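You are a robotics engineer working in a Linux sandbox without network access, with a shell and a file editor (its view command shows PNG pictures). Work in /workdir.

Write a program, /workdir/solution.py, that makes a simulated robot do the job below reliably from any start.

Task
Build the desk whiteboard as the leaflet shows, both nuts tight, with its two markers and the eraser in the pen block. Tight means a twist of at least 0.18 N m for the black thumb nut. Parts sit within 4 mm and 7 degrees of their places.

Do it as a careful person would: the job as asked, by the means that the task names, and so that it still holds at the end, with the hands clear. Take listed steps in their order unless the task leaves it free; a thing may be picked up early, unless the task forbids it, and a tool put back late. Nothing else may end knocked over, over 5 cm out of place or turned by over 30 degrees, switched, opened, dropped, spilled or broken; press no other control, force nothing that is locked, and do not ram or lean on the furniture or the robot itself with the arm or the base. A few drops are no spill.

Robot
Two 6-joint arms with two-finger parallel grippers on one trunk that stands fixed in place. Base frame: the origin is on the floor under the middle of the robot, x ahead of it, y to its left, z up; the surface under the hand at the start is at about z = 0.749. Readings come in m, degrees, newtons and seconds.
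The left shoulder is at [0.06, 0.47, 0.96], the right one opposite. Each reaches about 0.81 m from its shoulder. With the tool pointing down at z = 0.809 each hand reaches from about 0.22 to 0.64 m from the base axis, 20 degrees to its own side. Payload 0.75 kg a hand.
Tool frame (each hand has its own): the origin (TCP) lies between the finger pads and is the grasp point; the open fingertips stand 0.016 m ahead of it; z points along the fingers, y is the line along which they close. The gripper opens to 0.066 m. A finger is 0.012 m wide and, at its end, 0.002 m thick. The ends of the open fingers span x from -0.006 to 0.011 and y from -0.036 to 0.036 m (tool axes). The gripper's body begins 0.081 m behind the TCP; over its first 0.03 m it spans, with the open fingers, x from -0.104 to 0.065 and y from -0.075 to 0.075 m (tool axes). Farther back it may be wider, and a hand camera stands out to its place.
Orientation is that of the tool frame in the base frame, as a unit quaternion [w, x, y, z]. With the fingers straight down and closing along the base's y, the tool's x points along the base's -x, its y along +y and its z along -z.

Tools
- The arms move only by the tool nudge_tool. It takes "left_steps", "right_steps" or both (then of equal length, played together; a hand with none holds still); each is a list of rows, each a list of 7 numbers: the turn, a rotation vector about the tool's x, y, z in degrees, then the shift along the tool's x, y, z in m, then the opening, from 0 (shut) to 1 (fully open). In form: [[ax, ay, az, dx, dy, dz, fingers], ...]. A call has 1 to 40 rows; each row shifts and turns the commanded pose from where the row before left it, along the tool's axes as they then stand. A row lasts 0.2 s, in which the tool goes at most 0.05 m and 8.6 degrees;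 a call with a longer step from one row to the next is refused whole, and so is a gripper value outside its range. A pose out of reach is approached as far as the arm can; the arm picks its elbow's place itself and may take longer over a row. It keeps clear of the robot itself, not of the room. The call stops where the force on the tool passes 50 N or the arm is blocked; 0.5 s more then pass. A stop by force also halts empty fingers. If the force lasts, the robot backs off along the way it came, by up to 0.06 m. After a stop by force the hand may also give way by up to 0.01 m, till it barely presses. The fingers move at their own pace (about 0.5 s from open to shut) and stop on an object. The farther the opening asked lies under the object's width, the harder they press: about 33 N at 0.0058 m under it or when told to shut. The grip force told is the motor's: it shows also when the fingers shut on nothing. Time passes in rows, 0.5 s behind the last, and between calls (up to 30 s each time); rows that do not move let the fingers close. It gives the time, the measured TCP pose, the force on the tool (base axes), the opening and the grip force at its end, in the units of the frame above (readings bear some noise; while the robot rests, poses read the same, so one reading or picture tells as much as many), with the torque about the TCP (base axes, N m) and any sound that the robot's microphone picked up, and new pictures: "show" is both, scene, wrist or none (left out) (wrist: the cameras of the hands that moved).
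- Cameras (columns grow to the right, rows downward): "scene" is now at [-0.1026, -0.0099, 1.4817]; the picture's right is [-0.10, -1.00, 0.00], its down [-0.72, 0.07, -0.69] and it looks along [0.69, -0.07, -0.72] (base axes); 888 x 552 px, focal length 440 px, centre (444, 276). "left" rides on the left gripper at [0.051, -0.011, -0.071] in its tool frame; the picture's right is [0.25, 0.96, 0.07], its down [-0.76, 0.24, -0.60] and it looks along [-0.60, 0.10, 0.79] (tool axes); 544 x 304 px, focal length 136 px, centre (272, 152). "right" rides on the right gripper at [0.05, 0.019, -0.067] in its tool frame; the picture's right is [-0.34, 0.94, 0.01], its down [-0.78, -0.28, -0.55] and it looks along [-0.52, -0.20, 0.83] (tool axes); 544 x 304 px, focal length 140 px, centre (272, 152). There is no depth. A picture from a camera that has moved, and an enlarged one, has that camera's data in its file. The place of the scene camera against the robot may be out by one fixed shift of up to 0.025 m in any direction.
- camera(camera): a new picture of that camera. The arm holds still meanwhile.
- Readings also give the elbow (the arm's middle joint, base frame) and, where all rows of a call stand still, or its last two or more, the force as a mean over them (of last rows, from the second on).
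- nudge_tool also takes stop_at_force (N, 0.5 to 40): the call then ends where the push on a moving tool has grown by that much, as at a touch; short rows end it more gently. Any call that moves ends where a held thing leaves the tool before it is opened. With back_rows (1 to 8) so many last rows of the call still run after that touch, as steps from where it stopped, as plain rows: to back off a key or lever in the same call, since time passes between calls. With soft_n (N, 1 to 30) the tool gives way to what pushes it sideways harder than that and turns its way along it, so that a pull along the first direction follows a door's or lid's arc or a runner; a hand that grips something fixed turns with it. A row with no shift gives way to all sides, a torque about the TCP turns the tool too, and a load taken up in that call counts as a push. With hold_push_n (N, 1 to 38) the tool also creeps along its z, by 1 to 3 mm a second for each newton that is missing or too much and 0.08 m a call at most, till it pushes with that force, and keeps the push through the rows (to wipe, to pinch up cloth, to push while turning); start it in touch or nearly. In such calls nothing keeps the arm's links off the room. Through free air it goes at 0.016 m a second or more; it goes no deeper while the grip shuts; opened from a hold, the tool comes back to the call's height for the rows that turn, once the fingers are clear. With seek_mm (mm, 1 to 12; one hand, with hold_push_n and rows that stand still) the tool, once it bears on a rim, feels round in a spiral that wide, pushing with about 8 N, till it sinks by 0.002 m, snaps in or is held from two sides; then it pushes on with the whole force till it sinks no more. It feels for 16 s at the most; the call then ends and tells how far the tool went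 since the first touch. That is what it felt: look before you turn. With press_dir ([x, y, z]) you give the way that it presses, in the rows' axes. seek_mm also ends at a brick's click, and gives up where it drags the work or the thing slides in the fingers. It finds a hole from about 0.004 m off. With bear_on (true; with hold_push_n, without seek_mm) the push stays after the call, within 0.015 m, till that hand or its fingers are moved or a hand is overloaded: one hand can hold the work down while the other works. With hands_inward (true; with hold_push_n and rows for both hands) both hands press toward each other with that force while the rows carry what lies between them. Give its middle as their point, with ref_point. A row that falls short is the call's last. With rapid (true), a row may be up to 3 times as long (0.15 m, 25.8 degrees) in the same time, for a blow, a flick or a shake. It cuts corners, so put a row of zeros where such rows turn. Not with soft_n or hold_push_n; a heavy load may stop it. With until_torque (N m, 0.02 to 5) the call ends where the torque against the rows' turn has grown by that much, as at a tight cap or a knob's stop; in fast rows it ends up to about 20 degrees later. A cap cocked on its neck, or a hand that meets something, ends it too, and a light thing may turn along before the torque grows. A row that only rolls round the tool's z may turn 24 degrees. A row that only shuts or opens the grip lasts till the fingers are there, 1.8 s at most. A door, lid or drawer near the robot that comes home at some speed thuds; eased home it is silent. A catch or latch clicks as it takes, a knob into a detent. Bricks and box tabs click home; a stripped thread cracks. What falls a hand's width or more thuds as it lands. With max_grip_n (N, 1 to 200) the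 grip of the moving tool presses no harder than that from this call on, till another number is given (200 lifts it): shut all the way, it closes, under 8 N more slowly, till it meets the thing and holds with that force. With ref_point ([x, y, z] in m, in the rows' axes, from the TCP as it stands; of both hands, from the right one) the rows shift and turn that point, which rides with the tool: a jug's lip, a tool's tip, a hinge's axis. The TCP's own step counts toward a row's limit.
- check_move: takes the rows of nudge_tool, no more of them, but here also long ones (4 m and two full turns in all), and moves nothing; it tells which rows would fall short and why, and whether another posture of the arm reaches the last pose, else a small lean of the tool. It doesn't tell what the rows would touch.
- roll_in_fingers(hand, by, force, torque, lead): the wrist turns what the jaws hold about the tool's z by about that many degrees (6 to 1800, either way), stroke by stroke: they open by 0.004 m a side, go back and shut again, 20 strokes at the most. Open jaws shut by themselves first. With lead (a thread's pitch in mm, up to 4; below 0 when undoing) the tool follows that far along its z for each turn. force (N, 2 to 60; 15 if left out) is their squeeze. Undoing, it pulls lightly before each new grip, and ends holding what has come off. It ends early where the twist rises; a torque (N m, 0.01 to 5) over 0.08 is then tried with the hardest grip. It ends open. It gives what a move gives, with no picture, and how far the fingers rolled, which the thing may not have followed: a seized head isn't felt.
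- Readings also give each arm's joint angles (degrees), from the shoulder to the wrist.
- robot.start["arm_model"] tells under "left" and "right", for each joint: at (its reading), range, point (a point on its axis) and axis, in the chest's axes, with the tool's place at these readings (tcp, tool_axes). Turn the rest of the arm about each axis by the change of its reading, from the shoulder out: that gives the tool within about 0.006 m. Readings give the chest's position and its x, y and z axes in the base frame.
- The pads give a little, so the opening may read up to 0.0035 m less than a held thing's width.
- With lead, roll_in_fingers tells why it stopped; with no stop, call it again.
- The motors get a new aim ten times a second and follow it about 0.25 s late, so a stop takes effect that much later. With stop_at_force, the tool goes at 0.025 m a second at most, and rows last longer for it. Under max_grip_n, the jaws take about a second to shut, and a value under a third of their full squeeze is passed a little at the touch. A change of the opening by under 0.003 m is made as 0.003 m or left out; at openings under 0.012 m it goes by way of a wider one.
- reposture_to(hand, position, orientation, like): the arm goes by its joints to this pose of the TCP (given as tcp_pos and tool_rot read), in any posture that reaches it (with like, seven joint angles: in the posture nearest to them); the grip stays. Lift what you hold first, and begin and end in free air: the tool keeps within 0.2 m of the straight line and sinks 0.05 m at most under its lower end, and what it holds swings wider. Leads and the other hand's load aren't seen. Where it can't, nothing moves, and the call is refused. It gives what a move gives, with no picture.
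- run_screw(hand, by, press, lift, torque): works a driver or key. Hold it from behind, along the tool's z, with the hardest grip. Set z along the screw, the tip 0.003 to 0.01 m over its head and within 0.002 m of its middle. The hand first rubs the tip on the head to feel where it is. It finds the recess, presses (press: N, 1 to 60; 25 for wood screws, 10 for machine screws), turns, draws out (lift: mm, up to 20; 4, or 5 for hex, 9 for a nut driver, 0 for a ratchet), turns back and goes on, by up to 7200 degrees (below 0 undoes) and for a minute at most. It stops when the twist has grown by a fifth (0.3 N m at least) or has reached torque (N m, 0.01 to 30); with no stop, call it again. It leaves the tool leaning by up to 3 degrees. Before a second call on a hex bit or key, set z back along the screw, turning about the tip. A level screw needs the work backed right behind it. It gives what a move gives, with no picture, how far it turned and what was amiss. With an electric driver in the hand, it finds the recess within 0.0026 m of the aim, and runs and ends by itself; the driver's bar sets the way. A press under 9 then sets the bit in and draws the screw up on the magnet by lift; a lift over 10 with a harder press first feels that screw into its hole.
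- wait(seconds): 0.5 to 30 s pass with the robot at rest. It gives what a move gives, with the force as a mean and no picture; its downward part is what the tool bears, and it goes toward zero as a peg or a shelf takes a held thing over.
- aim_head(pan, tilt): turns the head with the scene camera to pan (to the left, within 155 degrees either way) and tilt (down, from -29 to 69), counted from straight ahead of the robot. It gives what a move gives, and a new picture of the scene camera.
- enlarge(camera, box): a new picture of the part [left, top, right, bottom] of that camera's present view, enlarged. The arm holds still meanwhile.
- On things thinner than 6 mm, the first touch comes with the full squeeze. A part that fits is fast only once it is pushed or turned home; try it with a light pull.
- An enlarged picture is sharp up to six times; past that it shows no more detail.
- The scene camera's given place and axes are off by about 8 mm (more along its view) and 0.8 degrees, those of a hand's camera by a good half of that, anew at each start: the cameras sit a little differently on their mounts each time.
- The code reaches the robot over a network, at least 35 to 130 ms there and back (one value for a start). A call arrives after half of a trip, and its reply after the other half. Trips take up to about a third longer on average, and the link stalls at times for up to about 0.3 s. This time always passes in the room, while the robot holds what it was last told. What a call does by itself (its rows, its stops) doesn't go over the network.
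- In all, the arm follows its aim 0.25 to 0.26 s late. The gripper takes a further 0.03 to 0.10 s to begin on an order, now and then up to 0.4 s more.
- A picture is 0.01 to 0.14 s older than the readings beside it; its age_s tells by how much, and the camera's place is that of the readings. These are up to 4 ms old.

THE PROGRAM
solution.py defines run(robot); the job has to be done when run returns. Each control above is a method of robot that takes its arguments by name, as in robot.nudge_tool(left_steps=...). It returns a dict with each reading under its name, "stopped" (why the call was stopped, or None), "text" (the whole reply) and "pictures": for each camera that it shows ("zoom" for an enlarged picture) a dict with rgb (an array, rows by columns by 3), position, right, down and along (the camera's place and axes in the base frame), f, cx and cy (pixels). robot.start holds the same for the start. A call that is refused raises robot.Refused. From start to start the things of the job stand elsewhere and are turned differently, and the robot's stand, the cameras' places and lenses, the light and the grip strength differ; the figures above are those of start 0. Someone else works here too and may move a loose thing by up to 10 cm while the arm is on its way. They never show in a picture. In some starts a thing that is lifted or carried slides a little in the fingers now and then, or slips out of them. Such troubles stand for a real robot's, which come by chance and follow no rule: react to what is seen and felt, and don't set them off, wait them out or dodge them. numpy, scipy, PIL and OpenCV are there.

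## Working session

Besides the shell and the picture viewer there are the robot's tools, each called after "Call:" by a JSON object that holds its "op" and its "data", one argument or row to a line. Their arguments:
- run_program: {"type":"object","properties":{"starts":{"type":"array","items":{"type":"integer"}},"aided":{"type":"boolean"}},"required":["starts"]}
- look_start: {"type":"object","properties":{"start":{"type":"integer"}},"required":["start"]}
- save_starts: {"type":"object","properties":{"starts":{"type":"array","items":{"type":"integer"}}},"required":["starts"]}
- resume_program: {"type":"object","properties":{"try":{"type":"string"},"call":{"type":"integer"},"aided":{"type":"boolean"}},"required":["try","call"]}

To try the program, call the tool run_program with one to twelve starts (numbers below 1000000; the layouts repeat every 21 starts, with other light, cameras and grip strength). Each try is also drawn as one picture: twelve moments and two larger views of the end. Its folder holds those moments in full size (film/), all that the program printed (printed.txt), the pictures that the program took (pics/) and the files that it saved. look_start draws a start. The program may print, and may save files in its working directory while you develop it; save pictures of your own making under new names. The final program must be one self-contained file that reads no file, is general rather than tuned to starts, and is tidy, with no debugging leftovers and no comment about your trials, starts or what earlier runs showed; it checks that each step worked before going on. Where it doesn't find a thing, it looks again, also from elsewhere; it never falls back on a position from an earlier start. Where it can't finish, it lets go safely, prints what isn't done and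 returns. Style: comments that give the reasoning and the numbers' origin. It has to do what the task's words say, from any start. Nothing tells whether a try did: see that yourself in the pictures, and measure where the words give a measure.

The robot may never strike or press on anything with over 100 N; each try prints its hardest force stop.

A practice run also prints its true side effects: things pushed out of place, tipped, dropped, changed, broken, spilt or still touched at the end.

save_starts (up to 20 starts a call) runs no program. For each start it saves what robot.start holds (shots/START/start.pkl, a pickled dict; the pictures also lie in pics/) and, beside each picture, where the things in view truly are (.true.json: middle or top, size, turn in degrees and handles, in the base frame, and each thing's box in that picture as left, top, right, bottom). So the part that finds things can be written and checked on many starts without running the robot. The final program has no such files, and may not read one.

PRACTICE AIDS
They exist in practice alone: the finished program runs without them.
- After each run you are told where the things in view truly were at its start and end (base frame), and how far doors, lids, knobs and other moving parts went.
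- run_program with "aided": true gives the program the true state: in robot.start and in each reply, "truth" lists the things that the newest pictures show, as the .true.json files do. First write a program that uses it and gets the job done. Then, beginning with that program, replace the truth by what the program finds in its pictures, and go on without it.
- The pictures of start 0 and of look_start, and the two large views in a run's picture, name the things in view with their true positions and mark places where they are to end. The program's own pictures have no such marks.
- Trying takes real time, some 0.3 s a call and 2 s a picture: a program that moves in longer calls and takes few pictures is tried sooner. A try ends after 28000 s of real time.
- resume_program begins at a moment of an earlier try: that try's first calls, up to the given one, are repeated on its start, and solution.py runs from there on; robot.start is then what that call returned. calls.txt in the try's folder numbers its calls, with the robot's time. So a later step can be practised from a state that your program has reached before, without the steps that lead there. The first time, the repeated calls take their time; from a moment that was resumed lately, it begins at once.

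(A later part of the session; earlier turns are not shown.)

```bash
cd /workdir; cat src/j_work.py src/k_run.py
```

```text
# ----------------------------------------------------------------------------
# The handwork.
# ----------------------------------------------------------------------------
PITCH = 1.0         # of the studs' thread; a nut is down after some six turns
EMPTY = 2.0         # fingers shut closer than this hold nothing: the thinnest parts read 5 mm
# How a part may be set down: where (x0, x1, y0, y1, z), the attitude that it is let go in, the one that it comes to
# rest in, and the cost. From the foot's plate or the sign's holder a nut can be taken with a flatter hand than from
# the board. And it rights itself from a tilt, which spares the hand a lean that it has no room for.
ON_BOARD, ON_PLATE, ON_HOLDER = (-200, 60, -300, 300, 0), (-50, -35, -135, 135, PLATE), (-188, -188, -178, -162, 14)
SETTINGS = [(ON_BOARD, R, R, 10 * (R is not STANDING)) for R in (STANDING, LYING, LYING.T, UPSIDE_DOWN)]
NUT_SETTINGS = ([(area, STANDING, STANDING, 0) for area in (ON_BOARD, ON_PLATE, ON_HOLDER)]
                + [(ON_BOARD, ry(30 * DEG), STANDING, 3), (ON_BOARD, LYING, LYING, 25), (ON_BOARD, UPSIDE_DOWN, UPSIDE_DOWN, 25)])
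TIGHT = 0.21        # N m: the 0.18 that the task asks for, and the reading's usual error on top
LIGHT = 17.0        # N: the grip that runs a nut down; it slips before the twist could do harm
FIRM = 0.3          # what the nuts are given where the pads grip well enough


def grip_doubt(arm, mm, degrees, tilt=1.4):
    """Between the fingertips a part can slide and swing, but hardly shift across them or tilt."""
    tilt = min(tilt, 0.5 * degrees)
    return doubt_about(arm.load, arm.hand.T @ pose(PAD), spread([mm, 0.6, mm], [tilt, degrees, 0.7 * tilt]))


class Builder:
    def __init__(self, cell):
        self.cell, self.done, self.job = cell, {}, None

    def log(self, arm, tag, job=None):  #DEV
        self.cell.robot.say("   ", tag, "err", tw(forward(arm.root, arm.planned), arm.hand.T), "F", np.round(arm.force), "M", arm.torque, "gap %.1f" % arm.gap, *(("h %.1f" % job.height(), "keys", ((job.keys(job.part.T) - job.keys(job.seat(job.height()))) @ self.cell.foot.T[:3, :3]).ravel()) if job else ()))  #DEV

    def holder(self, part):
        return next((arm for arm in self.cell.arms if arm.load is part), None)

    def close_on(self, arm, T, width, span):
        """Bring the open fingers from their stand-off round a part, and shut them."""
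        def good():
            miss = twist_between(T, arm.hand.T)
            return norm(miss[:3] @ T[:3, :3] / (2.2, 1.5, 2.2)) < 1 and norm(miss[3:]) < 1.2 * DEG

        def passes():
            return abs(twist_between(T, arm.hand.T)[:3] @ T[:3, 1]) < max((arm.opening - span) / 2 - 3, 1)

        arm.follow(arm.line(back(T, 20)), 0.4)
        self.log(arm, "near")  #DEV
        if not passes():
            arm.arrive(back(T, 20), 6 * T[:3, 2], passes, 3)
        arm.follow(arm.line(T, 6), 0.35)
        self.log(arm, "at")  #DEV
        if arm.lag() > 9:
            raise Setback(f"the {arm.name} fingers have met something")
        if not good():
            arm.arrive(T, 6 * T[:3, 2], good, 3)
        globals().get("WIDTH", {})[arm.name] = width  #DEV
        arm.grip(0)
        self.log(arm, "shut on %.1f" % width)  #DEV
        if not max(width - 3.5, EMPTY) < arm.gap < span + 2.5:
            raise Setback(f"the {arm.name} fingers shut to {arm.gap:.1f} mm on a part of {width:.1f} mm")

    def take(self, plan):
        cell, part = self.cell, plan.part
        _, taking = plan.first_grip()
        if not taking:
            raise Setback(f"no grip on the {part.name} leads to its place")
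        _, arm, q, grip, square, width, span, opening, _ = taking
        cell.park(cell.other(arm))
        arm.opening = opening
        globals().get("WIDTH", {})[arm.name] = 0  #DEV
        part.bad_grips.append(part.T @ grip)      # till it has proved good
        cell.go(arm, q)
        self.log(arm, "pre")  #DEV
        cell.robot.tag = "take"  #DEV
        before = part.T
        fit = cell.survey({part: lying_doubt(part, 1.2)},
                          [(arm.camera, None), (arm.camera, corners(part), 3), (cell.eye, corners(part), 5)])
        cell.robot.say("    moved", tw(before, part.T), "least %.2f" % fit.least_support(part))  #DEV
        if fit.least_support(part) < 0.38:
            part.T = before
            raise Setback(f"the {part.name} is no longer where it was")
        T = part.T @ grip
        self.close_on(arm, T, width, span)
        part.attach(arm.hand)
        arm.load, arm.way_out = part, up(T, plan.job.lift)
        arm.follow(arm.line(arm.way_out, 6), 0.5)
        self.log(arm, "lifted")  #DEV
        if span > width + 1:
            # The gap tells how far the part has turned square to the fingers; the pads give by about 1 mm.
            turn = twist_between(part.local, inverse(square) @ grip @ part.local)
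            part.local = twisted(part.local, np.clip((span - 1 - arm.gap) / (span - width), 0, 0.8) * turn)
            self.check_grip(arm, (3, 20, 10))
        self.check_grip(arm)
        part.bad_grips, part.mirages = [], []

    def measure_load(self, arm, doubt, views, mates=()):
        """See how a part sits in the fingers; it may have slid."""
        part = arm.load
        before = part.local  #DEV
        for mm, degrees in ((5, 7), (14, 12)):
            fit = self.cell.survey({part: grip_doubt(arm, *doubt), **dict(mates)}, views, {part: grip_doubt(arm, mm, degrees)})
            self.cell.robot.say("    slid", tw(pose(PAD), part.local @ inverse(before) @ pose(PAD)), "least %.2f" % fit.least_support(part))  #DEV
            if arm.gap < EMPTY:
                raise Setback(f"the {part.name} has slipped out of the fingers")
            if any(fit.least_support(mate) < 0.27 for mate in mates):
                raise Setback(f"what takes the {part.name} has moved")
            if fit.least_support(part) > 0.38:
                return
        raise Setback(f"the {part.name} is not to be made out in the fingers")

    def check_grip(self, arm, doubt=(0.6, 3)):
        self.cell.robot.tag = "held"  #DEV
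        self.measure_load(arm, doubt, [(arm.camera, corners(arm.load), 3), (self.cell.eye, corners(arm.load), 5)])

    def hand_over(self, plan, giver, grip, width, postures):
        cell, part, taker = self.cell, giver.load, self.cell.other(giver)
        cell.robot.say("  hand over", grip[:3, 3], "z", grip[:3, 2], "y", grip[:3, 1], np.rint(np.array(postures) / DEG).tolist())  #DEV
        cell.go(giver, postures[0])
        taker.opening = min(width + ROOMY, OPEN)
        globals().get("WIDTH", {})[taker.name] = 0  #DEV
        self.check_grip(giver)
        cell.go(taker, backward(taker.base, part.T @ plan.stand_off(grip, width), np.sign(postures[1][4])))
        self.log(taker, "pre")  #DEV
        cell.robot.tag = "over"  #DEV
        self.measure_load(giver, (1, 1), [(camera, corners(part), 4) for camera in (taker.camera, giver.camera, cell.eye)])
        self.close_on(taker, part.T @ grip, width, width)
        giver.note(cell.robot.wait(seconds=0.5))
        taker.load = part
        self.let_go(plan, giver, taker.hand, ROOMY)
        cell.park(giver)
        self.check_grip(taker)

    def aim_at_seat(self, job, arm, mm, degrees):
        cell, part = self.cell, job.part
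        spots = np.stack([job.keys(part.T), job.keys(job.seat(job.depth))], 1)
        spots = [spots] if np.ptp(spots, axis=0).max() < 100 else spots
        views = [(arm.camera, None)] + [(camera, around(s, 22), 6) for s in spots for camera in (arm.camera, cell.eye)
                                        if camera.lens.shows(s).any()]
        mates = [m.T for m in job.mates]  #DEV
        self.measure_load(arm, (mm, degrees), views, job.loose_mates())
        self.follow_posts()
        cell.robot.say("    mates", *[tw(T, m.T) for T, m in zip(mates, job.mates) if m in cell.parts])  #DEV

    def follow_posts(self):
        for job in self.done.values():
            if isinstance(job, SlatJob):
                job.part.T = job.seat(0)
            elif isinstance(job, PostJob):
                job.part.T = pose(job.seat(0)[:3, 3], job.part.T[:3, :3])

    def enter(self, job, arm, tool, height, side):
        """Bring the part from over its place into its mates, down to that height; tells whether it went in."""
        way = job.entry(height, side)
        over = tool(way[0][0] + 7, way[0][1])
        arm.follow(arm.line(up(over, 8)) + arm.line(over, 5, up(over, 8)), 0.4)
        self.log(arm, "near", job)  #DEV
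        self.cell.robot.tag = "near"  #DEV
        self.aim_at_seat(job, arm, 0.6, 0.6)
        arm.arrive(tool(*way[0]), -7 * EZ, lambda: job.sideways(way[0][1]) < 1)
        self.log(arm, "entry", job)  #DEV
        arm.follow([arm.posture(tool(*row)) for row in way[1:]])
        self.log(arm, "to %.0f" % height, job)  #DEV
        for radius in (0, 2, 3, 4.5):
            if radius:
                # Pressed hard on an edge it would not slide, so the push is eased meanwhile.
                self.wiggle(job, arm, tool(max(height, job.height() - 4)), radius)
                arm.follow(arm.line(tool(height), 4))
            # That the hand has come down proves nothing yet: the part may have given way in the fingers.
            if job.height() < height + 4.5:
                self.cell.robot.tag = "inside"  #DEV
                self.aim_at_seat(job, arm, 1.0, 1.5)
                self.log(arm, "inside?", job)  #DEV
                if job.height() < height + 3.5:
                    return job.sideways() < 4
        return False

    def slide(self, job, arm, tool, height, low, pitch):
        """Go on down from that height to low; tells whether the part got there."""
        def behind():
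            return arm.hand.T[2, 3] - forward(arm.root, arm.planned)[2, 3]

        while height > low:
            heights = np.linspace(height, max(low, height - 20), 6)
            height = heights[-1]
            arm.squeeze = WEAK if pitch and height < low + 60 else FULL
            arm.follow([arm.posture(tool(h)) for h in heights[1:]])
            self.log(arm, "to %.0f" % height, job)  #DEV
            for radius in (2, 3, 4):
                if behind() > 3.5:
                    self.wiggle(job, arm, tool(height + max(0, behind() - 6)), radius)
                    arm.follow(arm.line(tool(height), 4))
            if behind() > 5 and height > low + 12:
                return False
        return not self.wedged(job)

    def wedged(self, job):
        """Whether a slat's end has run down beside its groove. That prises the posts' tops over 10 mm apart."""
        if type(job) not in (SlatJob, PanelJob):
            return False
        self.cell.robot.tag = "splay"  #DEV
        self.cell.survey(job.loose_mates(), [(self.cell.eye, around(np.vstack([corners(post) for post in job.mates]), 15))],
                         {post: spread(0.3, [2.5, 0.8, 1]) for post in job.mates})
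        self.cell.robot.say("    splay %.1f" % job.splay())  #DEV
        return job.splay() > 8.5

    def lower(self, job, arm, low, pitch):
        """Bring the part from over its place down to low over its seat."""
        def tool(height, step=np.eye(4)):
            return job.guide(height, low, pitch) @ step @ inverse(job.part.local)

        height = max(low, job.depth - 10)
        for side in (1, -1, 1):
            try:
                if self.enter(job, arm, tool, height, side) and self.slide(job, arm, tool, height, low, pitch):
                    break
            except Stopped:
                if arm.gap < EMPTY:
                    raise
                arm.relax()
            arm.follow([arm.posture(tool(h)) for h in np.arange(min(job.height(), job.depth), job.depth + 16, 5)])
            arm.grip(0)
            follow_foot(self.cell)
            self.aim_at_seat(job, arm, 1.5, 2.5)
        else:
            raise Setback(f"the {job.part.name} does not go in")
        if low == 0 and not pitch:
            # Pressing from a leaning hand also pushes the foot along, so it is done only as far as needed.
            arm.follow(arm.line(tool(-2.5), 4))
            if job.height() > 1.3:
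                arm.follow(arm.line(tool(-job.PRESS), 4))
            self.log(arm, "pressed", job)  #DEV

    def wiggle(self, job, arm, T, radius):
        """Circle about a pose. A part that hangs on an edge of its lead-in then passes over its hole."""
        swell = np.minimum(1, 3 * np.sin(np.linspace(0, math.pi, 18)[1:]))
        axes = radius * self.cell.foot.T[:3, :3] * job.WIGGLE
        arm.follow([arm.posture(shifted(T, s * axes @ rz(0.8 * k) @ EX)) for k, s in enumerate(swell)])
        self.log(arm, "wiggle", job)  #DEV

    def insert(self, plan, arm, end):
        self.lower(plan.job, arm, *end)
        self.let_go(plan, arm, plan.job.bearer(), SNUG)
        self.cell.park(arm)

    def sits(self, job, height=0.0):
        """Whether the scene camera shows the part down to that height. If not, it hangs higher or is lost."""
        def down():
            return -job.THREAD - 3.5 < job.height() < height + 3.5      # the task allows 4 mm

        cell, part, mates = self.cell, job.part, job.loose_mates()
        follow_foot(cell)
        cell.robot.tag = "seated"  #DEV
        part.T = job.seat(height)
        views = [(cell.eye, around(corners(part), 30))] + [(cell.eye, corners(mate)) for mate in mates]
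        shows = evident(cell, part, cell.survey({part: spread([0.7, 0.7, 2], [0.7, 0.7, 0.4]), **mates}, views))
        cell.robot.say("  seated", tw(job.seat(height), part.T), "h %.1f" % job.height(), "sup 0 least %.2f" % shows)  #DEV
        if not (shows and down()):
            way = [job.seat(h) for h in np.arange(-job.THREAD, job.depth + 8, 4)]
            picture = cell.snap(cell.eye, around(np.vstack([apply(T, part.shape.corners) for T in way]), 20))
            shares = [colour_share(cell, part, T, picture) for T in way]
            way = [T for T, share in zip(way, shares) if share >= 0.8 * max(shares)]
            _, fit = best_pose(part, way, [picture], cell.occluders(), lambda _: spread([0.7, 0.7, 1.5], [2, 0.7, 0.4]))
            shows = evident(cell, part, fit)
            cell.robot.fitlog("hanging", fit, [picture]); cell.robot.say("  seated", tw(job.seat(height), part.T), "h %.1f" % job.height(), "sup 0 least %.2f" % shows)  #DEV
        self.follow_posts()
        if not shows:
            part.lose()
        return shows and down() and not self.wedged(job)

    def let_go(self, plan, arm, bearer, wider):
        part, grip = arm.load, inverse(arm.load.local)
        away = inverse(grip) @ plan.stand_off(grip, arm.gap)
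        part.attach(bearer)
        arm.load = None
        # Ease off first, or the hand would spring on as the fingers open.
        if arm.lag() > 3:
            arm.follow(arm.line(arm.hand.T))
        arm.way_out = forward(arm.root, arm.planned) @ away
        arm.grip(arm.gap + wider)
        self.log(arm, "open")  #DEV
        arm.follow(arm.line(arm.way_out, 10))
< truncated lines 281-314 >
...lipping fingers work the nut out sideways, so once it is down the strokes are short.
            down = twists[-1] > 0.1 or turns > job.THREAD / PITCH + 3
            steps = min(4, len(swing) - 1) if down else len(swing) - 1
            if steps not in idle:
                idle[steps] = stroke(steps, wide)       # open fingers show how much of the torque is the joints' friction
            squeeze = squeeze * (1.25 if twists[-1] < FIRM else 1) if down else LIGHT
            twists.append(stroke(steps, 0.0) - idle[steps])
            turn = steps * SWING_STEP / 360
            turns, height = turns + turn, max(height - PITCH * turn, -job.THREAD)
            nut.T = job.seat(height)
            # The gripper gives out at about 33 N, so past 60 there have been three strokes with all its force.
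            if min(twists[-2:]) > FIRM or squeeze > 60:
                break
        arm.follow(arm.line(arm.way_out))
        cell.park(arm)
        if sorted(twists[-4:])[-2] < TIGHT or not self.sits(job, -job.THREAD):
            raise Setback("the nut does not come tight")

    def bring(self, plan):
        cell, part = self.cell, plan.part
        if not self.holder(part):
            self.take(plan)
        for _ in range(7):
            arm = self.holder(part)
            cost, q, end = plan.rate_building(arm, plan.grips.turns @ inverse(part.local), arm.gap)
            k = np.argmin(cost + 0.3 * np.abs(q - arm.planned).max(1))
            cell.robot.say("  build", arm.name, "%.1f" % cost[k], "end", end[k], np.rint(q[k] / DEG))  #DEV
            if not cost[k] < plan.building[cell.other(arm)].min() + 9:
                onward = plan.onward(arm, inverse(part.local), arm.gap, True)
                if onward[0] < cost[k] + 3:
                    self.hand_over(plan, arm, *onward[1:])
                    continue
                if cost[k] == np.inf:
                    break
            part.local = part.local @ inverse(plan.grips.turns[k])
            cell.park(cell.other(arm))
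            cell.go(arm, q[k])
            cell.robot.tag = "hover"  #DEV
            before = corners(part) - arm.hand.T[:3, 3]
            self.aim_at_seat(plan.job, arm, 1.5, 2.5)
            # If it has slid on the way, the hand may no longer have room to put it in.
            slid = np.abs(corners(part) - arm.hand.T[:3, 3] - before).max() > 4
            cost, _, ends = plan.rate_building(arm, inverse(part.local)[None], arm.gap)
            if not slid or cost[0] < np.inf:
                return self.insert(plan, arm, ends[0] if slid else end[k])
        raise Setback(f"the {part.name} can't be put in as it is held")

    def free_spots(self, part, area, R):
        """A few poses (board's frame, nominal sizes) at which the part rests in that area with room about it."""
        cell, (x0, x1, y0, y1, z) = self.cell, area
        xyz = RANDOM.uniform((x0, y0, z), (x1, y1, z), (1500, 3)) - EZ * (part.shape.corners @ R[2]).min() / cell.scale
        places = poses(xyz, about(2, RANDOM.uniform(-math.pi, math.pi, len(xyz))) @ R)
        T = cell.board.T @ poses(cell.scale * xyz, places[:, :3, :3])
        middles, axes, halves = cell.obstacles(without=[part])
        higher = middles[:, 2] + (np.abs(axes[:, 2]) * halves).sum(1) > cell.spot(0, 0, z + 1)[2]
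        room = clearance(placed(T, part.shape.hulls), (middles[higher], axes[higher], halves[higher]), 40)
        # Both arms reach best straight ahead of the robot, at about 0.4 m.
        dislike = np.where(room > 8, 4000 / np.maximum(room, 1) + np.linalg.norm(T[:, :2, 3] - (400, 0), axis=1), np.inf)
        for _ in range(6):
            k = np.argmin(dislike)
            if dislike[k] < np.inf:
                yield places[k]
            dislike += 100 * (np.linalg.norm(xyz - xyz[k], axis=1) < 50)

    def set_aside(self, part, later=None):
        """Set a part down on a free spot, if possible one from which the plan later is easy."""
        cell, arm, before = self.cell, self.holder(part), part.local
        best = np.inf, None, None
        for area, R, rest, dislike in NUT_SETTINGS if part.recipe is nut_shape else SETTINGS:
            for place in self.free_spots(part, area, R):
                if best[0] < 16:
                    break
                plan = Plan(cell, RestJob(cell, part, [cell.board], place))
                cost = plan.outlook(arm)
                cell.robot.say("    spot", place[:3, 3], "%.1f" % cost)  #DEV
                T = up(plan.job.seat(0) @ pose(R=R.T @ rest), (part.shape.corners @ R[2]).min() - (part.shape.corners @ rest[2]).min())
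                if later and cost < np.inf:
                    part.T = T
                    cost, part.local = cost + min(later.outlook(), 50), before
                best = min(best, (cost + dislike, plan, T), key=lambda option: option[0])
        cost, plan, T = best
        cell.robot.say("  aside", part.name, "%.1f" % cost, plan and plan.job.place[:3, 2:].T.ravel())  #DEV
        if plan:
            self.bring(plan)
            part.T, part.sways = T, True
        return bool(plan)

    def shove(self, plan):
        """Push a lying part with the shut fingertips, if that promises a better grip on it."""
        cell, part, before, options = self.cell, plan.part, plan.part.T, []
        hull, R, run_up = core(part), leaning_down(60, 1500)[:, None], RANDOM.uniform(12, 30, (1500, 1))
        middle, half = apply(before, hull[:3]), before[:3, hull[3:].argmax()] * hull[3:].max()
        ahead = np.array([0, 0, 20, 10]) - run_up * (0.7, 1, 0, 0)
        for end, side in itertools.product((1, 0, -1), SIDES):
            push = side * unit(np.cross(EZ, half))
            touch = middle + 0.8 * end * half - push * (np.abs(push @ before[:3, :3]) @ hull[3:])
            way = poses(touch + ahead[..., None] * push + np.outer((45, 4, 4, 45), EZ) - R @ PAD, R.repeat(4, 1))
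            clear = clearance(hand_boxes(way[:, 1], 0), boxes_of([part])) > 3
            # A rod that is pushed near one end turns about a point a little past its middle.
            move = turned_about(np.eye(4), middle - 0.4 * end * half, rz(side * end * 28 / (1.2 * norm(half))))
            part.T = after = (move if end else pose(25 * push)) @ before
            # The desk ends about where the robot's deck begins.
            later, part.T = plan.outlook() if corners(part)[:, 0].min() > 215 else np.inf, before
            # Where one push is not enough, it has to lead towards the open stretch before the foot.
            astray = push @ unit(middle - cell.spot(-140, 0, 0))
            later = (min(later, 50) if astray < -0.3 else later) + 3 * astray
            later += 30 * (clearance(placed(up(after, 2), part.shape.hulls), plan.fixed)[0] < -1)
            for arm in cell.arms:
                cost, q = rate(arm, way, 0, plan.fixed)
                cost = np.where(clear, 0.3 * cost + later, np.inf)
                options.append((cost.min(), arm, q[cost.argmin()], way[cost.argmin()], after))
        cost, arm, q, way, after = min(options, key=lambda option: option[0])
        if not cost < plan.outlook():
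            return False
        cell.robot.say("  shove", [round(o[0], 1) for o in options], way[2, :3, 3] - way[1, :3, 3], way[0, :3, 2])  #DEV
        cell.park(cell.other(arm))
        cell.go(arm, q)
        cell.survey({}, [(arm.camera, None)])
        globals().get("WIDTH", {})[arm.name] = 0  #DEV
        arm.grip(3)
        for T in way[1:]:
            arm.follow(arm.line(T, 5))
            self.log(arm, "shoving")  #DEV
        part.T, part.sways = after, True
        cell.park(arm)
        return True

    def fetch(self, name):
        """The plan for a step, with the loose part that is the easiest to have for it."""
        cell = self.cell
        kind, Kind, mates, place = STEPS[name]
        mates = [self.done[mate].part for mate in mates] or [cell.foot]
        parts = [p for p in cell.parts if p.name == kind and p.parent is cell.board]
        if self.job:
            parts = [self.job.part]
        if not any(p.found for p in parts):
            seek(cell, parts[0], 10)
        plans = [Plan(cell, Kind(cell, p, mates, place)) for p in parts if p.found]
        if not plans:
            raise Setback(f"the {kind} is not to be found")
        plan = min(plans, key=Plan.outlook) if len(plans) > 1 else plans[0]
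        inspect(cell, plan.part)
        return plan

    def build_in(self, plan):
        self.job, job, part = plan.job, plan.job, plan.part
        if job.sideways() < 4:
            # An earlier try has left it on its way in, or in its place after all.
            if job.height() < 3:
                return part.attach(job.bearer())
            job.lift += max(job.depth - job.height(), 0)
        # A nut is too small for two hands at once: it changes hands by way of the board. Other parts do so in need.
        most = 14 if part.recipe is nut_shape else 40
        for _ in range(3):
            extent = np.ptp(corners(part), axis=0)
            awkward = extent[2] < extent.max() / 2 and all(taking.cost > 11 for taking in plan.takings())
            if not (awkward and self.shove(plan) or plan.first_grip()[0] > most and self.set_aside(part, plan)):
                break
            inspect(self.cell, part)
            most += 8
        return self.bring(plan)

    def settled(self, job):
        """Whether the part is in its place. If it isn't, it counts among the loose ones again."""
        job.part.found = job.part.sways = True
        job.part.attach(job.bearer())
        if not self.sits(job):
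            job.part.attach(self.cell.board)
        return job.part.parent is not self.cell.board

    def step(self, name):
        """One try at a step of the leaflet, from where the last try has left it."""
        cell, job = self.cell, self.job
        for arm in cell.arms:
            cell.park(arm)
        if job and not job.part.found and job.sideways() < 6:
            self.settled(job)       # lost on its way in, it may have fallen into its place
        look_again(cell)
        if job is None or job.part.parent is cell.board:
            self.build_in(self.fetch(name))
        elif self.holder(job.part):
            self.bring(Plan(cell, job))
        job = self.job
        if not self.settled(job):
            raise Setback(f"the {job.part.name} is not in its place")
        if isinstance(job, NutJob):
            self.tighten(job)
        job.part.sways = not isinstance(job, BlockJob)
        self.done[name], self.job = job, None

    def clear_the_back(self):
        """Fetch what lies behind the foot, where the frame will bar the way to it."""
        cell = self.cell
        for part in cell.parts:
            x, y, _ = apply(inverse(cell.foot.T), part.middle)
            if self.holder(part):
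                self.set_aside(part)
            elif part.found and x > FRAME_X and abs(y) < 175:
                inspect(cell, part)
                self.set_aside(part)

    def lose_load(self, arm):
        if arm.load.parent is arm.hand:
            arm.load.attach(self.cell.board)
            arm.load.found = False
        arm.load = None

    def withdraw(self, arm):
        """Take the hand along its way out, if it has one; tells whether it came free."""
        way_out, arm.way_out = arm.way_out, None
        try:
            if way_out is not None:
                arm.follow(arm.line(way_out))
            if arm.lag() < 10:
                return True
        except Stopped:
            pass
        arm.relax()
        return False

    def recover(self):
        """After a setback: get the hands into free air. A hand keeps its part, unless that is stuck fast."""
        cell = self.cell
        cell.read_arms()
        for arm in cell.arms:
            if arm.load and (arm.gap < EMPTY or arm.load.parent is not arm.hand):
                self.lose_load(arm)
        for arm in sorted(cell.arms, key=lambda arm: bool(arm.load)):
            if arm.lost_track or arm.lag() > 10:
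                arm.relax()
            if arm.load and (self.withdraw(arm) or clearance(boxes_of([arm.load]), boxes_of(cell.resting()))[0] > 0):
                arm.grip(0)
                continue
            if arm.load:
                self.lose_load(arm)
                arm.way_out = back(arm.hand.T)
            if arm.gap > arm.opening + 0.5:
                arm.grip(arm.gap + SNUG)
            self.withdraw(arm)
            cell.park(arm)

    def persist(self, action, tries=7):
        troubles = (Setback, self.cell.robot.Refused)
        for n in range(tries):
            try:
                if n:
                    self.recover()
                # What has failed twice in the same grip is set down and taken anew.
                for arm in self.cell.arms:
                    if n in (2, 4) and arm.load:
                        self.set_aside(arm.load)
                return action()
            except troubles as trouble:
                print("Setback:", trouble)
                self.cell.robot.say("SETBACK", trouble, " < ".join("%s:%d" % (f.name, f.lineno) for f in traceback.extract_tb(trouble.__traceback__)[::-1]))  #DEV
                if n == tries - 1:
                    raise


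def get_bearings(cell):
    """Clear the view, find the board and the parts, and learn how the arms' readings are off."""
    if not cell.board.found:
        for arm in cell.arms:
            arm.relax()
            arm.follow(arm.line(up(arm.hand.T, max(1080 - arm.hand.T[2, 3], 0)), 25))
        for arm in cell.arms:
            cell.park(arm)
        # Straight ahead the whole desk is in view; a second try looks from a little aside.
        reply = cell.robot.aim_head(pan=RANDOM.uniform(-4, 4), tilt=45)
        cell.eye.T = told = camera_pose(reply["pictures"]["scene"])
        first_look(cell)
        cell.calibration = Calibration(cell, told)
    for arm in cell.arms:
        cell.tour(arm)
    for part in cell.parts:
        if not part.found:
            seek(cell, part, 4)


def run(robot):
    cell = Cell(robot)
    builder = Builder(cell)
    try:
        builder.persist(lambda: get_bearings(cell), 3)
        robot.checkpoint(builder, "cal")  #DEV
        builder.persist(builder.clear_the_back)
        for name in STEPS:
            robot.say("=====", name)  #DEV
            builder.persist(lambda: builder.step(name))
            robot.checkpoint(builder, name)  #DEV
        print("The whiteboard is built.")
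    except (Setback, robot.Refused) as trouble:
        print(f"Giving up, as {trouble}. Not done:", ", ".join(name for name in STEPS if name not in builder.done))
        try:
            builder.recover()
            for arm in cell.arms:
                if arm.load and not builder.set_aside(arm.load):
                    print(f"There is no safe place to let go of the {arm.load.name}.")
        except (Setback, robot.Refused) as trouble:
            print("The hands could not be cleared, as", trouble)
```

```bash
cd /workdir; sed -n 281,315p src/j_work.py; cat src/h_plan.py src/i_jobs.py
```

```text
    def tighten(self, job):
        """Turn a nut down, stroke by stroke.

        The grip is a slip clutch, good for 0.01 to 0.02 N m per newton; it is raised till the twist is enough."""
        def stroke(steps, opening):
            way = job.seat(height) @ swing[:steps + 1]
            arm.squeeze, arm.way_out = squeeze, None
            arm.follow(gently(arm.posture(way)), opening=opening)
            torque, arm.squeeze, arm.way_out = arm.torque[2], FULL, back(way[-1])
            self.log(arm, "turns %d sq %.0f h %.1f twist %.3f" % (steps, squeeze, height, torque - idle.get(steps, torque)))  #DEV
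            if arm.gap < 22 * cell.scale or arm.lag() > 14:
                raise Setback("the fingers are off the nut")
            arm.follow(gently(arm.posture(way[::-1])), 0.2, wide)
            arm.way_out = back(way[0])
            return torque

        cell, nut, wide = self.cell, job.part, 26 * self.cell.scale + ROOMY
        measured, nut.T = nut.T, job.seat(-job.THREAD)
        arm, swing, q = best_swing(cell, nut, wide)
        cell.robot.say("  swing", arm.name, 8 * len(swing) - 8, "lean %.0f" % (math.acos(min(1, -swing[0][2, 2])) / DEG), np.rint(q / DEG))  #DEV
        nut.T, arm.opening = measured, wide
        cell.go(arm, q)
        idle, twists, squeeze, height, turns = {}, [0.0], LIGHT, 0.0, 0.0
            if n % 6 == 0:
                arm.refresh()
                cell.robot.tag = "nut"  #DEV
                views = [(arm.camera, None)] + [(camera, around(nut.middle, 35)) for camera in (arm.camera, cell.eye)]
                if cell.survey({nut: spread([0.3, 0.3, 2], 0.5), **job.loose_mates()}, views).support(nut)[0] < 0.38:
                    raise Setback("the nut is not where it was")
                height = job.height()
                arm.follow(arm.line(job.seat(height) @ swing[0]), 0.4)
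            # Slipping fingers work the nut out sideways, so once it is down the strokes are short.
            down = twists[-1] > 0.1 or turns > job.THREAD / PITCH + 3


# ----------------------------------------------------------------------------
# Choosing grips. The frame stands at the edge of the arms' reach, so the hands
# have to lean, and a part can often not be built in with the grip (or the arm)
# that takes it up. It then changes hands in the air.
# ----------------------------------------------------------------------------
HOVER = 30.0          # a part is brought this high over where it goes in, and measured there
HANDS_APART = 14.0
SWING_STEP = 8        # degrees that a row turns a nut by
ROOMY, SNUG = 15.0, 9.0       # how much wider than a part the fingers are to take it, and to let it go
# Tool axes for closing along a part's x, y or z, before it is leant about that line.
CLOSING = {"x": rz(90 * DEG) @ ry(math.pi), "y": ry(math.pi), "z": rx(90 * DEG) @ ry(90 * DEG)}
# How the open fingers may come round a part: extra opening, tilt and yaw (degrees) against the square grip, cost.
# Where room or reach is short they come askew, and the part turns between them as they shut.
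APPROACHES = [(ROOMY, 0, 0, 0), (SNUG, 0, 0, 1), (SNUG, 12, 0, 2), (SNUG, -12, 0, 2), (SNUG, 24, 0, 5), (SNUG, -24, 0, 5),
              (SNUG, 0, 33, 6), (SNUG, 0, -33, 6)]
Taking = collections.namedtuple("Taking", "cost arm posture grip square width span opening building")


class Grips:
    """The ways to hold a part: tool poses in its frame (turns x grips), with widths and costs."""

    def __init__(self, part):
        scale, rows = part.shape.scale, []
        for closing, width, point, cost in GRIP_POINTS[part.recipe]:
            # The cork's thin edges are taken deep, or a small slide would lose them. A shallow grip is for flat things.
            depths = ((4 * (width == CORK), 0), (-3, 3))
            for lean, roll, (depth, dislike) in itertools.product(range(0, 360, 15), (0, math.pi), depths):
                T = pose(scale * np.array(point), CLOSING[closing] @ ry(lean * DEG) @ rz(roll)) @ pose(depth * EZ - PAD)
                rows.append((T, scale * width, cost + dislike, depth >= 0))
        T, self.width, self.cost, self.deep = (np.array(column) for column in zip(*rows))
        self.turns = np.array([turned_about(np.eye(4), part.shape.middle * EZ, R) for R in TURNS[part.recipe]])
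        self.T = self.turns[:, None] @ T


def along_y(closing, width, z, ys, reach, cost=0.0):
    """Grip points along a part; one that is reach off the middle costs 1, as the weight then twists it."""
    return [(closing, width, (0, y, z), cost + (y / reach) ** 2) for y in ys]


GRIP_POINTS = {
    post_shape: [(c, 18, (0, 0, z), ((z - 110) / 60) ** 2) for c in "xy" for z in (45, 80, 110, 140, 175)],
    rail_shape: [p for c in "xz" for p in along_y(c, RAIL, RAIL / 2, (0, 20, 40, 65), 40)],
    cork_shape: along_y("x", 6, CORK - 11, (0, 25, 50, 75, 105), 50) + along_y("z", CORK, CORK / 2, (0, 20, 40, 60), 35),
    panel_shape: along_y("x", 6, PANEL - 11, (0, 25, 50, 75), 35),
    bar_shape: along_y("x", 20, BAR / 2, (0, 15, 45, 70), 35) + along_y("z", BAR, BAR / 2, (0, 15, 45), 35, 1),
    sign_shape: (along_y("x", 12, 25, (0, 18, 34), 30) + along_y("x", 12, 29, (34,), 30, 1)
                 + along_y("z", 26, 23, (0, 12), 30, 0.5)),
    nut_shape: [("y", 26, (0, 0, 10.5), 0)],
    block_shape: (along_y("x", 36, 18, (0, 30, -30, 55, -55, 75, -75, 90, -90), 50)
                  + along_y("z", BLOCK, BLOCK / 2, (0, 36, 73), 50, 1)),      # between its holes
    marker_shape: [("y", 13.3, (0, 0, z), abs(z - 75) / 30) for z in (50, 78, 98)],
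    eraser_shape: (along_y("x", 26, 22, (0, 18), 20) + along_y("y", 60, 22, (0,), 20, 2.5)
                   + along_y("z", 32, 16, (0, 18), 20, 0.5)),
}
# The turns that leave a part as good as it was.
ONE_WAY, TWO_WAYS = [np.eye(3)], [np.eye(3), rz(math.pi)]
FOUR_WAYS, ROUND = TWO_WAYS + [rx(math.pi), ry(math.pi)], [rz(k * 15 * DEG) for k in range(24)]
TURNS = {post_shape: ONE_WAY, rail_shape: FOUR_WAYS, cork_shape: FOUR_WAYS, panel_shape: FOUR_WAYS,
         bar_shape: TWO_WAYS, sign_shape: TWO_WAYS, nut_shape: ROUND, block_shape: ONE_WAY,
         marker_shape: ROUND, eraser_shape: TWO_WAYS}


def rate(arm, ways, gaps, fixed, flips=SIDES, least=1.5):
    """Cost (inf: no good) and first posture of each way, which is a few tool poses along one movement."""
    shape, ways = ways.shape[:-3], ways.reshape((-1,) + ways.shape[-3:])
    gaps = np.broadcast_to(gaps, shape).ravel()
    best, first = np.full(len(ways), np.inf), np.zeros((len(ways), 6))
    for flip in flips:
        q = backward(arm.base, ways, flip)
        spare, room = ease(q).min(1), np.full(len(q), least + 12.0)
        swing = np.abs(np.diff(q, axis=1)).max((1, 2))
        left = np.flatnonzero((spare > 2) & (swing < 50 * DEG))
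        for k in range(q.shape[1])[::-1]:
            boxes = arm_boxes(arm.base, q[left, k], gaps[left])
            extra = 0 if k else 4        # free travel ends at the first pose, some millimetres off
            room[left] = np.minimum(room[left], clearance(boxes, fixed, least + 12 + extra) - extra)
            left = left[room[left] > least]
        left = left[np.minimum(own_room(q[left, 0]), own_room(q[left, -1])) > 3]
        # The straighter the elbow, the more the joints' friction tells: under 30 degrees, by up to 8 mm.
        stretch = np.interp(q[left, :, 2].min(1) / DEG, (20, 30, 38), (14, 2.7, 0))
        cost = stretch + 12 / spare[left] + 5 / (room[left] - least + 1) + swing[left] + 0.3 * (flip < 0)
        better = cost < best[left]
        best[left[better]], first[left[better]] = cost[better], q[left[better], 0]
    return best.reshape(shape), first.reshape(shape + (6,))


def best_swing(cell, nut, width):
    """The arm and the tool poses (nut's frame) of the clockwise stroke that gets on fastest, and its stand-off."""
    fixed, options = cell.obstacles(without=[nut]), []
    turns = poses(np.zeros(3), about(2, -np.arange(0, 360, SWING_STEP) * DEG))
    for arm, lean, flip in itertools.product(cell.arms, range(-90, 91, 15), SIDES):
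        # Leaning fingers take hold higher up, or their lower corners would sweep the bar.
        T = turns @ pose((10.5 + 3.3 * math.sin(abs(lean) * DEG)) * EZ, CLOSING["y"] @ ry(lean * DEG)) @ pose(-PAD)
        cost, q = rate(arm, nut.T @ np.stack([back(T), T], 1), width, fixed, (flip,))
        at = backward(arm.base, nut.T @ T, flip)
        work, cost = effort(np.roll(at, -1, 0) - at), np.maximum(cost, np.roll(cost, -1))
        work = np.where((cost < 12) & (work < 90), work + 6 * cost, np.inf)
        # Shutting the fingers and coming to rest take as long as 150 mm of effort. A stroke has three steps or more.
        pace = ((150 + np.cumsum([np.roll(work, -k) for k in range(17)], 0)) / np.arange(1, 18)[:, None])[2:]
        steps, k = best_of(pace)
        if pace[steps, k] < np.inf:
            options.append((pace[steps, k] + (lean / 20) ** 2, arm, np.roll(T, -k, 0)[:steps + 4], q[k]))
    if not options:
        raise Setback("no hand can turn the nut")
    return min(options, key=lambda option: option[0])[1:]


class Plan:
    """What each grip on a part is worth to each arm, for taking it up and for building it in."""

    def __init__(self, cell, job):
        self.cell, self.job, self.part = cell, job, job.part
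        self.grips = grips = Grips(job.part)
        self.fixed = cell.obstacles(without=[job.part])
        self.own = placed(np.eye(4), job.part.shape.hulls)
        self.cost = np.where(clearance(hand_boxes(grips.T[0], grips.width + ROOMY), self.own) > 5, grips.cost, np.inf)
        # What a change of hands is expected to cost. On a nut there is no room for two hands at once.
        self.passing = np.inf if job.part.recipe is nut_shape else 8
        self.building = {arm: self.cost + self.rate_building(arm, grips.T, grips.width)[0].min(0) for arm in cell.arms}

    def stand_off(self, T, width):
        """Where the hand waits before these grips: far enough back for the errors of free travel."""
        by = np.full(T.shape[:-2] + (1,), 42.0)
        for _ in range(4):
            by += 15 * (clearance(hand_boxes(back(T, by), width + ROOMY), self.own) < 12).reshape(by.shape)
        return back(T, by)

    def rate_building(self, arm, T, width):
        """Cost, first posture and the best of the job's ways to end (height over the seat, pitch)."""
        job, shape = self.job, T.shape[:-2]
        best, first, end = np.full(shape, np.inf), np.zeros(shape + (6,)), np.zeros(shape + (2,))
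        away = inverse(T[0]) @ self.stand_off(T[0], width)
        for low, pitch, dislike in job.endings():
            way = [job.guide(h, low, pitch) @ T for h in np.linspace(job.depth + HOVER, low, 3 + int(job.depth / 50))]
            way = np.stack(way[:-1] + [way[-1] @ away, back(way[-1], 20), way[-1]], -3)
            cost, q = rate(arm, way, np.minimum(width + SNUG, OPEN), self.fixed)
            better = cost + dislike < best
            best[better], first[better], end[better] = cost[better] + dislike, q[better], (low, pitch)
        good = best < np.inf
        if good.any():
            best[good] += self.blindness(arm, T[good], first[good])
        return best, first, end

    def blindness(self, arm, T, q):
        """The cost of not seeing the keys go in: the arm may hide them from the scene camera, the part from the hand's."""
        job, eye, boxes = self.job, self.cell.eye.T[:3, 3], arm_boxes(arm.base, q, 20)
        hidden = [clearance(boxes, sight_lines(eye, key[None], 1), 1) < -3 for key in job.keys(job.seat(job.depth + 20))]
        steep = unit((T @ arm.mount)[:, None, :3, 3] - job.keys(np.eye(4)))[..., 2]
        return 1.5 * np.mean(hidden, axis=0) + np.interp(steep, (0.88, 0.96), (0, 1.5)).mean(1)

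    def takings(self):
        """The ways to take the part up, the cheapest first."""
        grips, found = self.grips, []
        square, away = self.part.T @ grips.T, inverse(grips.T[0]) @ self.stand_off(grips.T[0], grips.width)
        pads = (square @ pose(PAD))[..., :3, 3]
        for roomy, tilt, yaw, dislike in APPROACHES:
            if found and min(taking.cost for taking in found) < dislike + 3:
                break
            T = square @ turned_about(np.eye(4), PAD, rx(tilt * DEG))
            T = poses(pads - pads @ rz(-yaw * DEG), np.broadcast_to(rz(yaw * DEG), T[..., :3, :3].shape)) @ T
            cosine = np.minimum((T[..., :3, 1] * square[..., :3, 1]).sum(-1), 1)
            span = (grips.width + 14 * np.sqrt(1 - cosine ** 2)) / cosine      # a fingertip is 14 mm wide
            way, opening = np.stack([T @ away, up(T, self.job.lift), back(T, 15), T], -3), np.minimum(span + roomy, OPEN)
            extra = self.cost + np.where(span < OPEN - 5, dislike, np.inf)
            for failed in self.part.bad_grips:
                extra += 4 * (np.abs((T - failed) * [50, 50, 50, 1]).max((-1, -2)) < 20)
            for arm in self.cell.arms:
                cost, q = rate(arm, way, opening, self.fixed)
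                cost += extra
                found += [Taking(cost[k], arm, q[k], inverse(self.part.T) @ T[k], grips.T[k], grips.width[k[1]], span[k],
                                 opening[k], self.building[arm][k[1]])
                          for k in zip(cost.argmin(0), itertools.count()) if cost[k] < np.inf]
        return sorted(found, key=lambda taking: taking.cost)

    def outlook(self, holder=None):
        """What the whole job will roughly cost, or the rest of it from the grip of that arm."""
        changed = min(cost.min() for cost in self.building.values()) + self.passing
        if holder:
            return min(changed, self.rate_building(holder, self.grips.turns @ inverse(self.part.local), holder.gap)[0].min())
        return min((taking.cost + min(taking.building, changed) for taking in self.takings()), default=np.inf)

    def meeting(self, giver, held, width, worth):
        """The best hand-over from these grips: (cost, which of them, taker's grip, width, both postures)."""
        taker = self.cell.other(giver)
        good = np.flatnonzero(self.grips.deep & (worth < worth.min() + 5))
        turn, grip = (k.ravel() for k in np.meshgrid(range(len(self.grips.turns)), good))
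        T, widths = self.grips.T[turn, grip], self.grips.width[grip]
        leaving = joined([hand_boxes(back(held, by), width + ROOMY) for by in (0, 25, 50)])
        apart = np.minimum(*(clearance(hand_boxes(back(T, by), widths + ROOMY), leaving, 40) for by in (0, 35)))
        order = np.argsort(np.where(apart > HANDS_APART, worth[grip] + 40 / np.maximum(apart, 1), np.inf))
        for k in order[:min(6, (apart > HANDS_APART).sum())]:
            found = self.meeting_place(giver, taker, (held, T[k]), (width + ROOMY, widths[k] + ROOMY))
            if found:
                return 4 + worth[grip[k]] + 40 / apart[k] + 0.3 * found[0], T[k], widths[k], found[1:]
        return np.inf, None, None, None

    def meeting_place(self, giver, taker, grips, gaps, count=1200):
        # High over the desk, between the arms, in any attitude.
        R = Rotation.random(count, RANDOM).as_matrix()
        middle = RANDOM.uniform((360, -80, 1030), (470, 80, 1150), (count, 3))
        H = poses(middle - R @ (grips[0] + grips[1])[:3, 3] / 2, R)
        # A long part is measured best when it lies across the scene camera's view.
        along = H[:, :3, np.argmax(self.part.shape.high - self.part.shape.low)]
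        cost, postures = 4 * (along * unit(middle - self.cell.eye.T[:3, 3])).sum(1) ** 2, []
        for arm, G, gap in zip((giver, taker), grips, gaps):
            way = [H @ G, H @ self.stand_off(G, gap - ROOMY)]
            own, q = rate(arm, np.stack(way if arm is giver else way[::-1], -3), gap, self.fixed, least=25)
            # Turning the forearm over takes time, and a hand that points up hides nothing but strains nothing either.
            cost, postures = cost + own + 0.3 * np.abs(q[:, 3]) + 0.1 * np.abs(q[:, 5]), postures + [q]
            keep = np.isfinite(cost)
            H, cost, postures = H[keep], cost[keep], [q[keep] for q in postures]
        for k in np.argsort(cost)[:8]:
            a, b = (arm_boxes(arm.base, q[k], gap) for arm, q, gap in zip((giver, taker), postures, gaps))
            if clearance(a, b)[0] > HANDS_APART and clearance(placed(H[k], self.part.shape.hulls), self.fixed)[0] > 25:
                return cost[k], postures[0][k], postures[1][k]
        return None

    def onward(self, arm, held, width, patient):
        """A hand-over that leads on from a grip; if patient, also by way of a grip that is then handed back."""
        found = self.meeting(arm, held, width, self.building[self.cell.other(arm)])
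        worth = self.cost + RANDOM.uniform(0, 2, len(self.cost))
        for _ in range(12 if patient and found[0] == np.inf else 0):
            cost, *between = self.meeting(arm, held, width, worth)
            if cost < np.inf:
                cost += self.onward(self.cell.other(arm), *between[:2], False)[0]
            if cost < found[0]:
                found = (cost, *between)
            worth = self.cost + RANDOM.uniform(0, 4, len(self.cost))
        return found

    def first_grip(self):
        """The least cost of getting the part to its place, and the taking that leads there."""
        takings = self.takings()
        options = [(np.inf, None)] + [(taking.cost + taking.building, taking) for taking in takings]
        direct = min(option[0] for option in options)  #DEV
        for patient in (False, True) if self.passing < np.inf else ():
            least = 6.5 + min(b.min() for b in self.building.values()) + 7 * patient
            # Thinking takes time too, so the farther down the list, the more a taking has to promise.
            for n, taking in enumerate(takings[:4 if patient else 200]):
                if taking.cost + least + n / 15 < min(option[0] for option in options):
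                    options.append((taking.cost + self.onward(taking.arm, taking.square, taking.width, patient)[0], taking))
        cost, taking = min(options, key=lambda option: option[0])
        if takings and not taking:
            self.passing += 20
        self.cell.robot.say("  plan", self.part.name, "direct %.1f take %.1f" % (direct, takings[0].cost if takings else np.inf), "build", np.array([b.min() for b in self.building.values()]), "best %.1f" % cost, *((taking.arm.name, apply(taking.grip, PAD), "z", taking.grip[:3, 2], "y", taking.grip[:3, 1], "span %.0f" % taking.span) if taking else ()))  #DEV
        return cost, taking


def upright(post):
    """Stand a post upright, as it does by itself in its socket; gives the doubt of that, 2 mm at its top."""
    post.local = pose(post.local[:3, 3], rz(heading(post.local)))
    return spread(0.2, [0.6, 0.6, 1])


class Job:
    """How one part is built in. Sizes are nominal; seat(h) is the part's pose h mm over its place."""

    DEPTH = 0.0        # how far it goes in
    THREAD = 0.0       # and how much farther it is screwed down
    SLIDES = (0,)      # how far it may slide by itself, where no hand fits any more
    GENTLE = 20.0      # a slide that is this long costs 1 in the choice of the grip
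    PITCHES = (0,)     # by how many degrees the hand may tip up about the part, once its mates guide it
    LIFT = 30.0        # how far it is raised straight when it is taken up
    LEAD_IN = (1.0, 1.0)     # how near, along the foot's x and y, its keys have to come
    WIGGLE = (1, 1, 0)       # how it may be shaken along the foot's axes when it hangs
    PRESS = 8.0        # the command goes this far past the seat; the arm gives about 0.7 N for each mm
    KEYS = [(0, 0, 0)]       # the spots of the part that meet their mates first

    def __init__(self, cell, part, mates, place):
        self.cell, self.part, self.mates, self.place = cell, part, mates, place
        self.depth, self.lift = cell.scale * self.DEPTH, self.LIFT

    def seat(self, height):
        return self.mates[0].T @ pose(self.cell.scale * self.place[:3, 3] + height * EZ, self.place[:3, :3])

    def endings(self):
        return [(low, pitch * DEG, (low / self.GENTLE) ** 2 + pitch / 25) for low in self.SLIDES for pitch in self.PITCHES]

    def guide(self, height, low, pitch):
        """The frame that the grip follows on the way in. The hand tips up over the last 60 mm."""
        return self.seat(height) @ pose(R=ry(pitch * np.clip(1 - (height - low) / 60, 0, 1)))

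    def entry(self, end, side):
        """The way down to a height on which the part meets its mates: pairs of height and side step."""
        return [(height, np.eye(4)) for height in np.linspace(self.depth + 3, end, 7)]

    def bearer(self):
        return self.mates[0]

    def keys(self, T):
        return apply(T, self.cell.scale * np.array(self.KEYS, float))

    def height(self):
        """How high the part's highest key is over its seat."""
        return (self.keys(self.part.T) - self.keys(self.seat(0)))[:, 2].max()

    def sideways(self, step=np.eye(4)):
        """How far its keys are off their way in, as a share of what the lead-ins take."""
        miss = (self.keys(self.part.T) - self.keys(self.seat(self.height()) @ step)) @ self.cell.foot.T[:3, :2]
        return np.linalg.norm(miss / self.LEAD_IN, axis=1).max()

    def loose_mates(self):
        """The parts that take this one, with how far they may be off their places."""
        return {m: upright(m) if m.recipe is post_shape else spread([1 + m.sways] * 2 + [0.3], 0.3)
                for m in self.mates if m in self.cell.parts}


class RestJob(Job):
    """A part is set down on the framing board, to be taken up again."""

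    PRESS, LEAD_IN, SLIDES, GENTLE = 2.5, (4.0, 4.0), (0, 4, 8), 2.5


class PostJob(Job):
    DEPTH, LIFT = SOCKET_TOP - PLATE, 45.0


class SlatJob(Job):
    """Rails, cork and panel run down the grooves of both posts."""

    # Let go more than 30 mm up, a slat see-saws on the lower finger till its ends leave the grooves.
    SLIDES, PITCHES, KEYS = (0, 8, 16, 24), (0, 15, 25, 35), [(0, side * SPAN / 2, 0) for side in SIDES]
    WIGGLE = (1, 0.2, 0)       # lengthwise an end would jump its groove, which is 6 deep
    STEPS_ASIDE = (-1.6, 2.2)  # lengthwise there is 0.8 mm of play and no lead-in, so each end aims at mid-groove

    def __init__(self, cell, part, mates, place):
        super().__init__(cell, part, mates, place)
        self.depth = cell.scale * (self.DEPTH or POST_TOP - place[2, 3])

    def seat(self, height):
        z = self.cell.scale * (self.place[2, 3] - PLATE) + height
        left, right = (apply(post.T, z * EZ) for post in self.mates)
        across = left - right
        return pose((left + right) / 2, rz(math.atan2(-across[0], across[1])))

    def bearer(self):
        return self.cell.foot

    def splay(self):
        """How much farther apart the posts are at their tops than at their feet."""
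        left, right = (apply(post.T, self.cell.scale * POST_BODY * EZ) for post in self.mates)
        return norm(left - right) - 2 * self.cell.scale * POST_Y

    def entry(self, end, side):
        # The end on one side goes in first. It then takes its post along as far as the other end needs.
        first, second = self.STEPS_ASIDE + np.array(SIDES) * self.splay() / 2
        stations = np.array([(10, first, 3.2), (-2.5, first, 3.2), (-2.5, first, 3.2), (-2.5, second, 3.2),
                             (end - self.depth, second, 2), (end - self.depth, 0, 0)])
        rows = np.array([np.interp(range(17), (0, 4, 6, 9, 13, 16), column) for column in stations.T]).T
        return [(self.depth + z, pose(side * y * EY, rx(-side * roll * DEG))) for z, y, roll in rows]


class PanelJob(SlatJob):
    SLIDES, PITCHES = range(0, 57, 8), (0,)


class BarJob(SlatJob):
    DEPTH, SLIDES, PITCHES, KEYS = POST_LENGTH - POST_BODY, (0, 14), (0,), [(0, side * STUD_Y, 0) for side in SIDES]
    WIGGLE, STEPS_ASIDE = Job.WIGGLE, (0, 0)

    def entry(self, end, side):
        # Each hole has 1.5 mm of play, so both ends go on at once if the studs are the right way apart.
        return super().entry(end, side) if abs(self.splay()) > 2 else Job.entry(self, end, side)


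class SignJob(Job):
    DEPTH, SLIDES, GENTLE, KEYS = PEG, (0, 3), 1.5, [(0, side * 30, 0) for side in SIDES]


class NutJob(Job):
    """A nut slides half way down its stud; there the thread begins."""

    THREAD = 5.0
    DEPTH, PRESS = POST_LENGTH - POST_BODY - BAR - THREAD, 3.0

    def loose_mates(self):
        # The stud itself is small and shiny, but the bar goes where it goes.
        post, bar = self.mates
        play = upright(post)
        holes = apply(bar.T, self.cell.scale * np.array([(0, side * STUD_Y, BAR) for side in SIDES]))
        bar.T = shifted(bar.T, min(self.seat(-self.THREAD)[:3, 3] - holes, key=norm))
        bar.attach(post)
        return {post: play, bar: doubt_about(bar, self.seat(0), spread(0.4, [0.5, 0.5, 1]))}


class BlockJob(Job):
    DEPTH, KEYS = PIN_TOP - PLATE, [(0, side * PIN_Y, 0) for side in SIDES]


class MarkerJob(Job):
    DEPTH, LIFT = 24.0, 42.0


class EraserJob(Job):
    DEPTH, KEYS = 12.0, [(0, side * 29, 0) for side in SIDES]


# The leaflet, step by step: the part, how it goes in, the steps whose parts take it (none: the foot), its place on them.
STEPS = {
    "left post": ("post", PostJob, [], pose((FRAME_X, POST_Y, PLATE))),
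    "right post": ("post", PostJob, [], pose((FRAME_X, -POST_Y, PLATE), rz(math.pi))),
    "lower rail": ("rail", SlatJob, ["left post", "right post"], pose(SOCKET_TOP * EZ)),
    "cork": ("cork", SlatJob, ["left post", "right post"], pose((SOCKET_TOP + RAIL) * EZ)),
    "upper rail": ("rail", SlatJob, ["left post", "right post"], pose((SOCKET_TOP + RAIL + CORK) * EZ)),
    "panel": ("panel", PanelJob, ["left post", "right post"], pose((SOCKET_TOP + 2 * RAIL + CORK) * EZ)),
    "bar": ("bar", BarJob, ["left post", "right post"], pose(POST_TOP * EZ)),
    "sign": ("sign", SignJob, ["bar"], pose((BAR - PEG) * EZ)),
    "left nut": ("nut", NutJob, ["left post", "bar"], pose((0, STUD_Y - POST_Y, POST_BODY + BAR + NutJob.THREAD))),
    "right nut": ("nut", NutJob, ["right post", "bar"], pose((0, STUD_Y - POST_Y, POST_BODY + BAR + NutJob.THREAD))),
    "block": ("block", BlockJob, [], pose((PIN_X, 0, PLATE))),
    "eraser": ("eraser", EraserJob, ["block"], pose((0, POCKET_Y, BLOCK - EraserJob.DEPTH))),
    "blue marker": ("blue marker", MarkerJob, ["block"], pose((0, HOLE_YS[0], BLOCK - MarkerJob.DEPTH))),
    "red marker": ("red marker", MarkerJob, ["block"], pose((0, HOLE_YS[1], BLOCK - MarkerJob.DEPTH))),
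}
```

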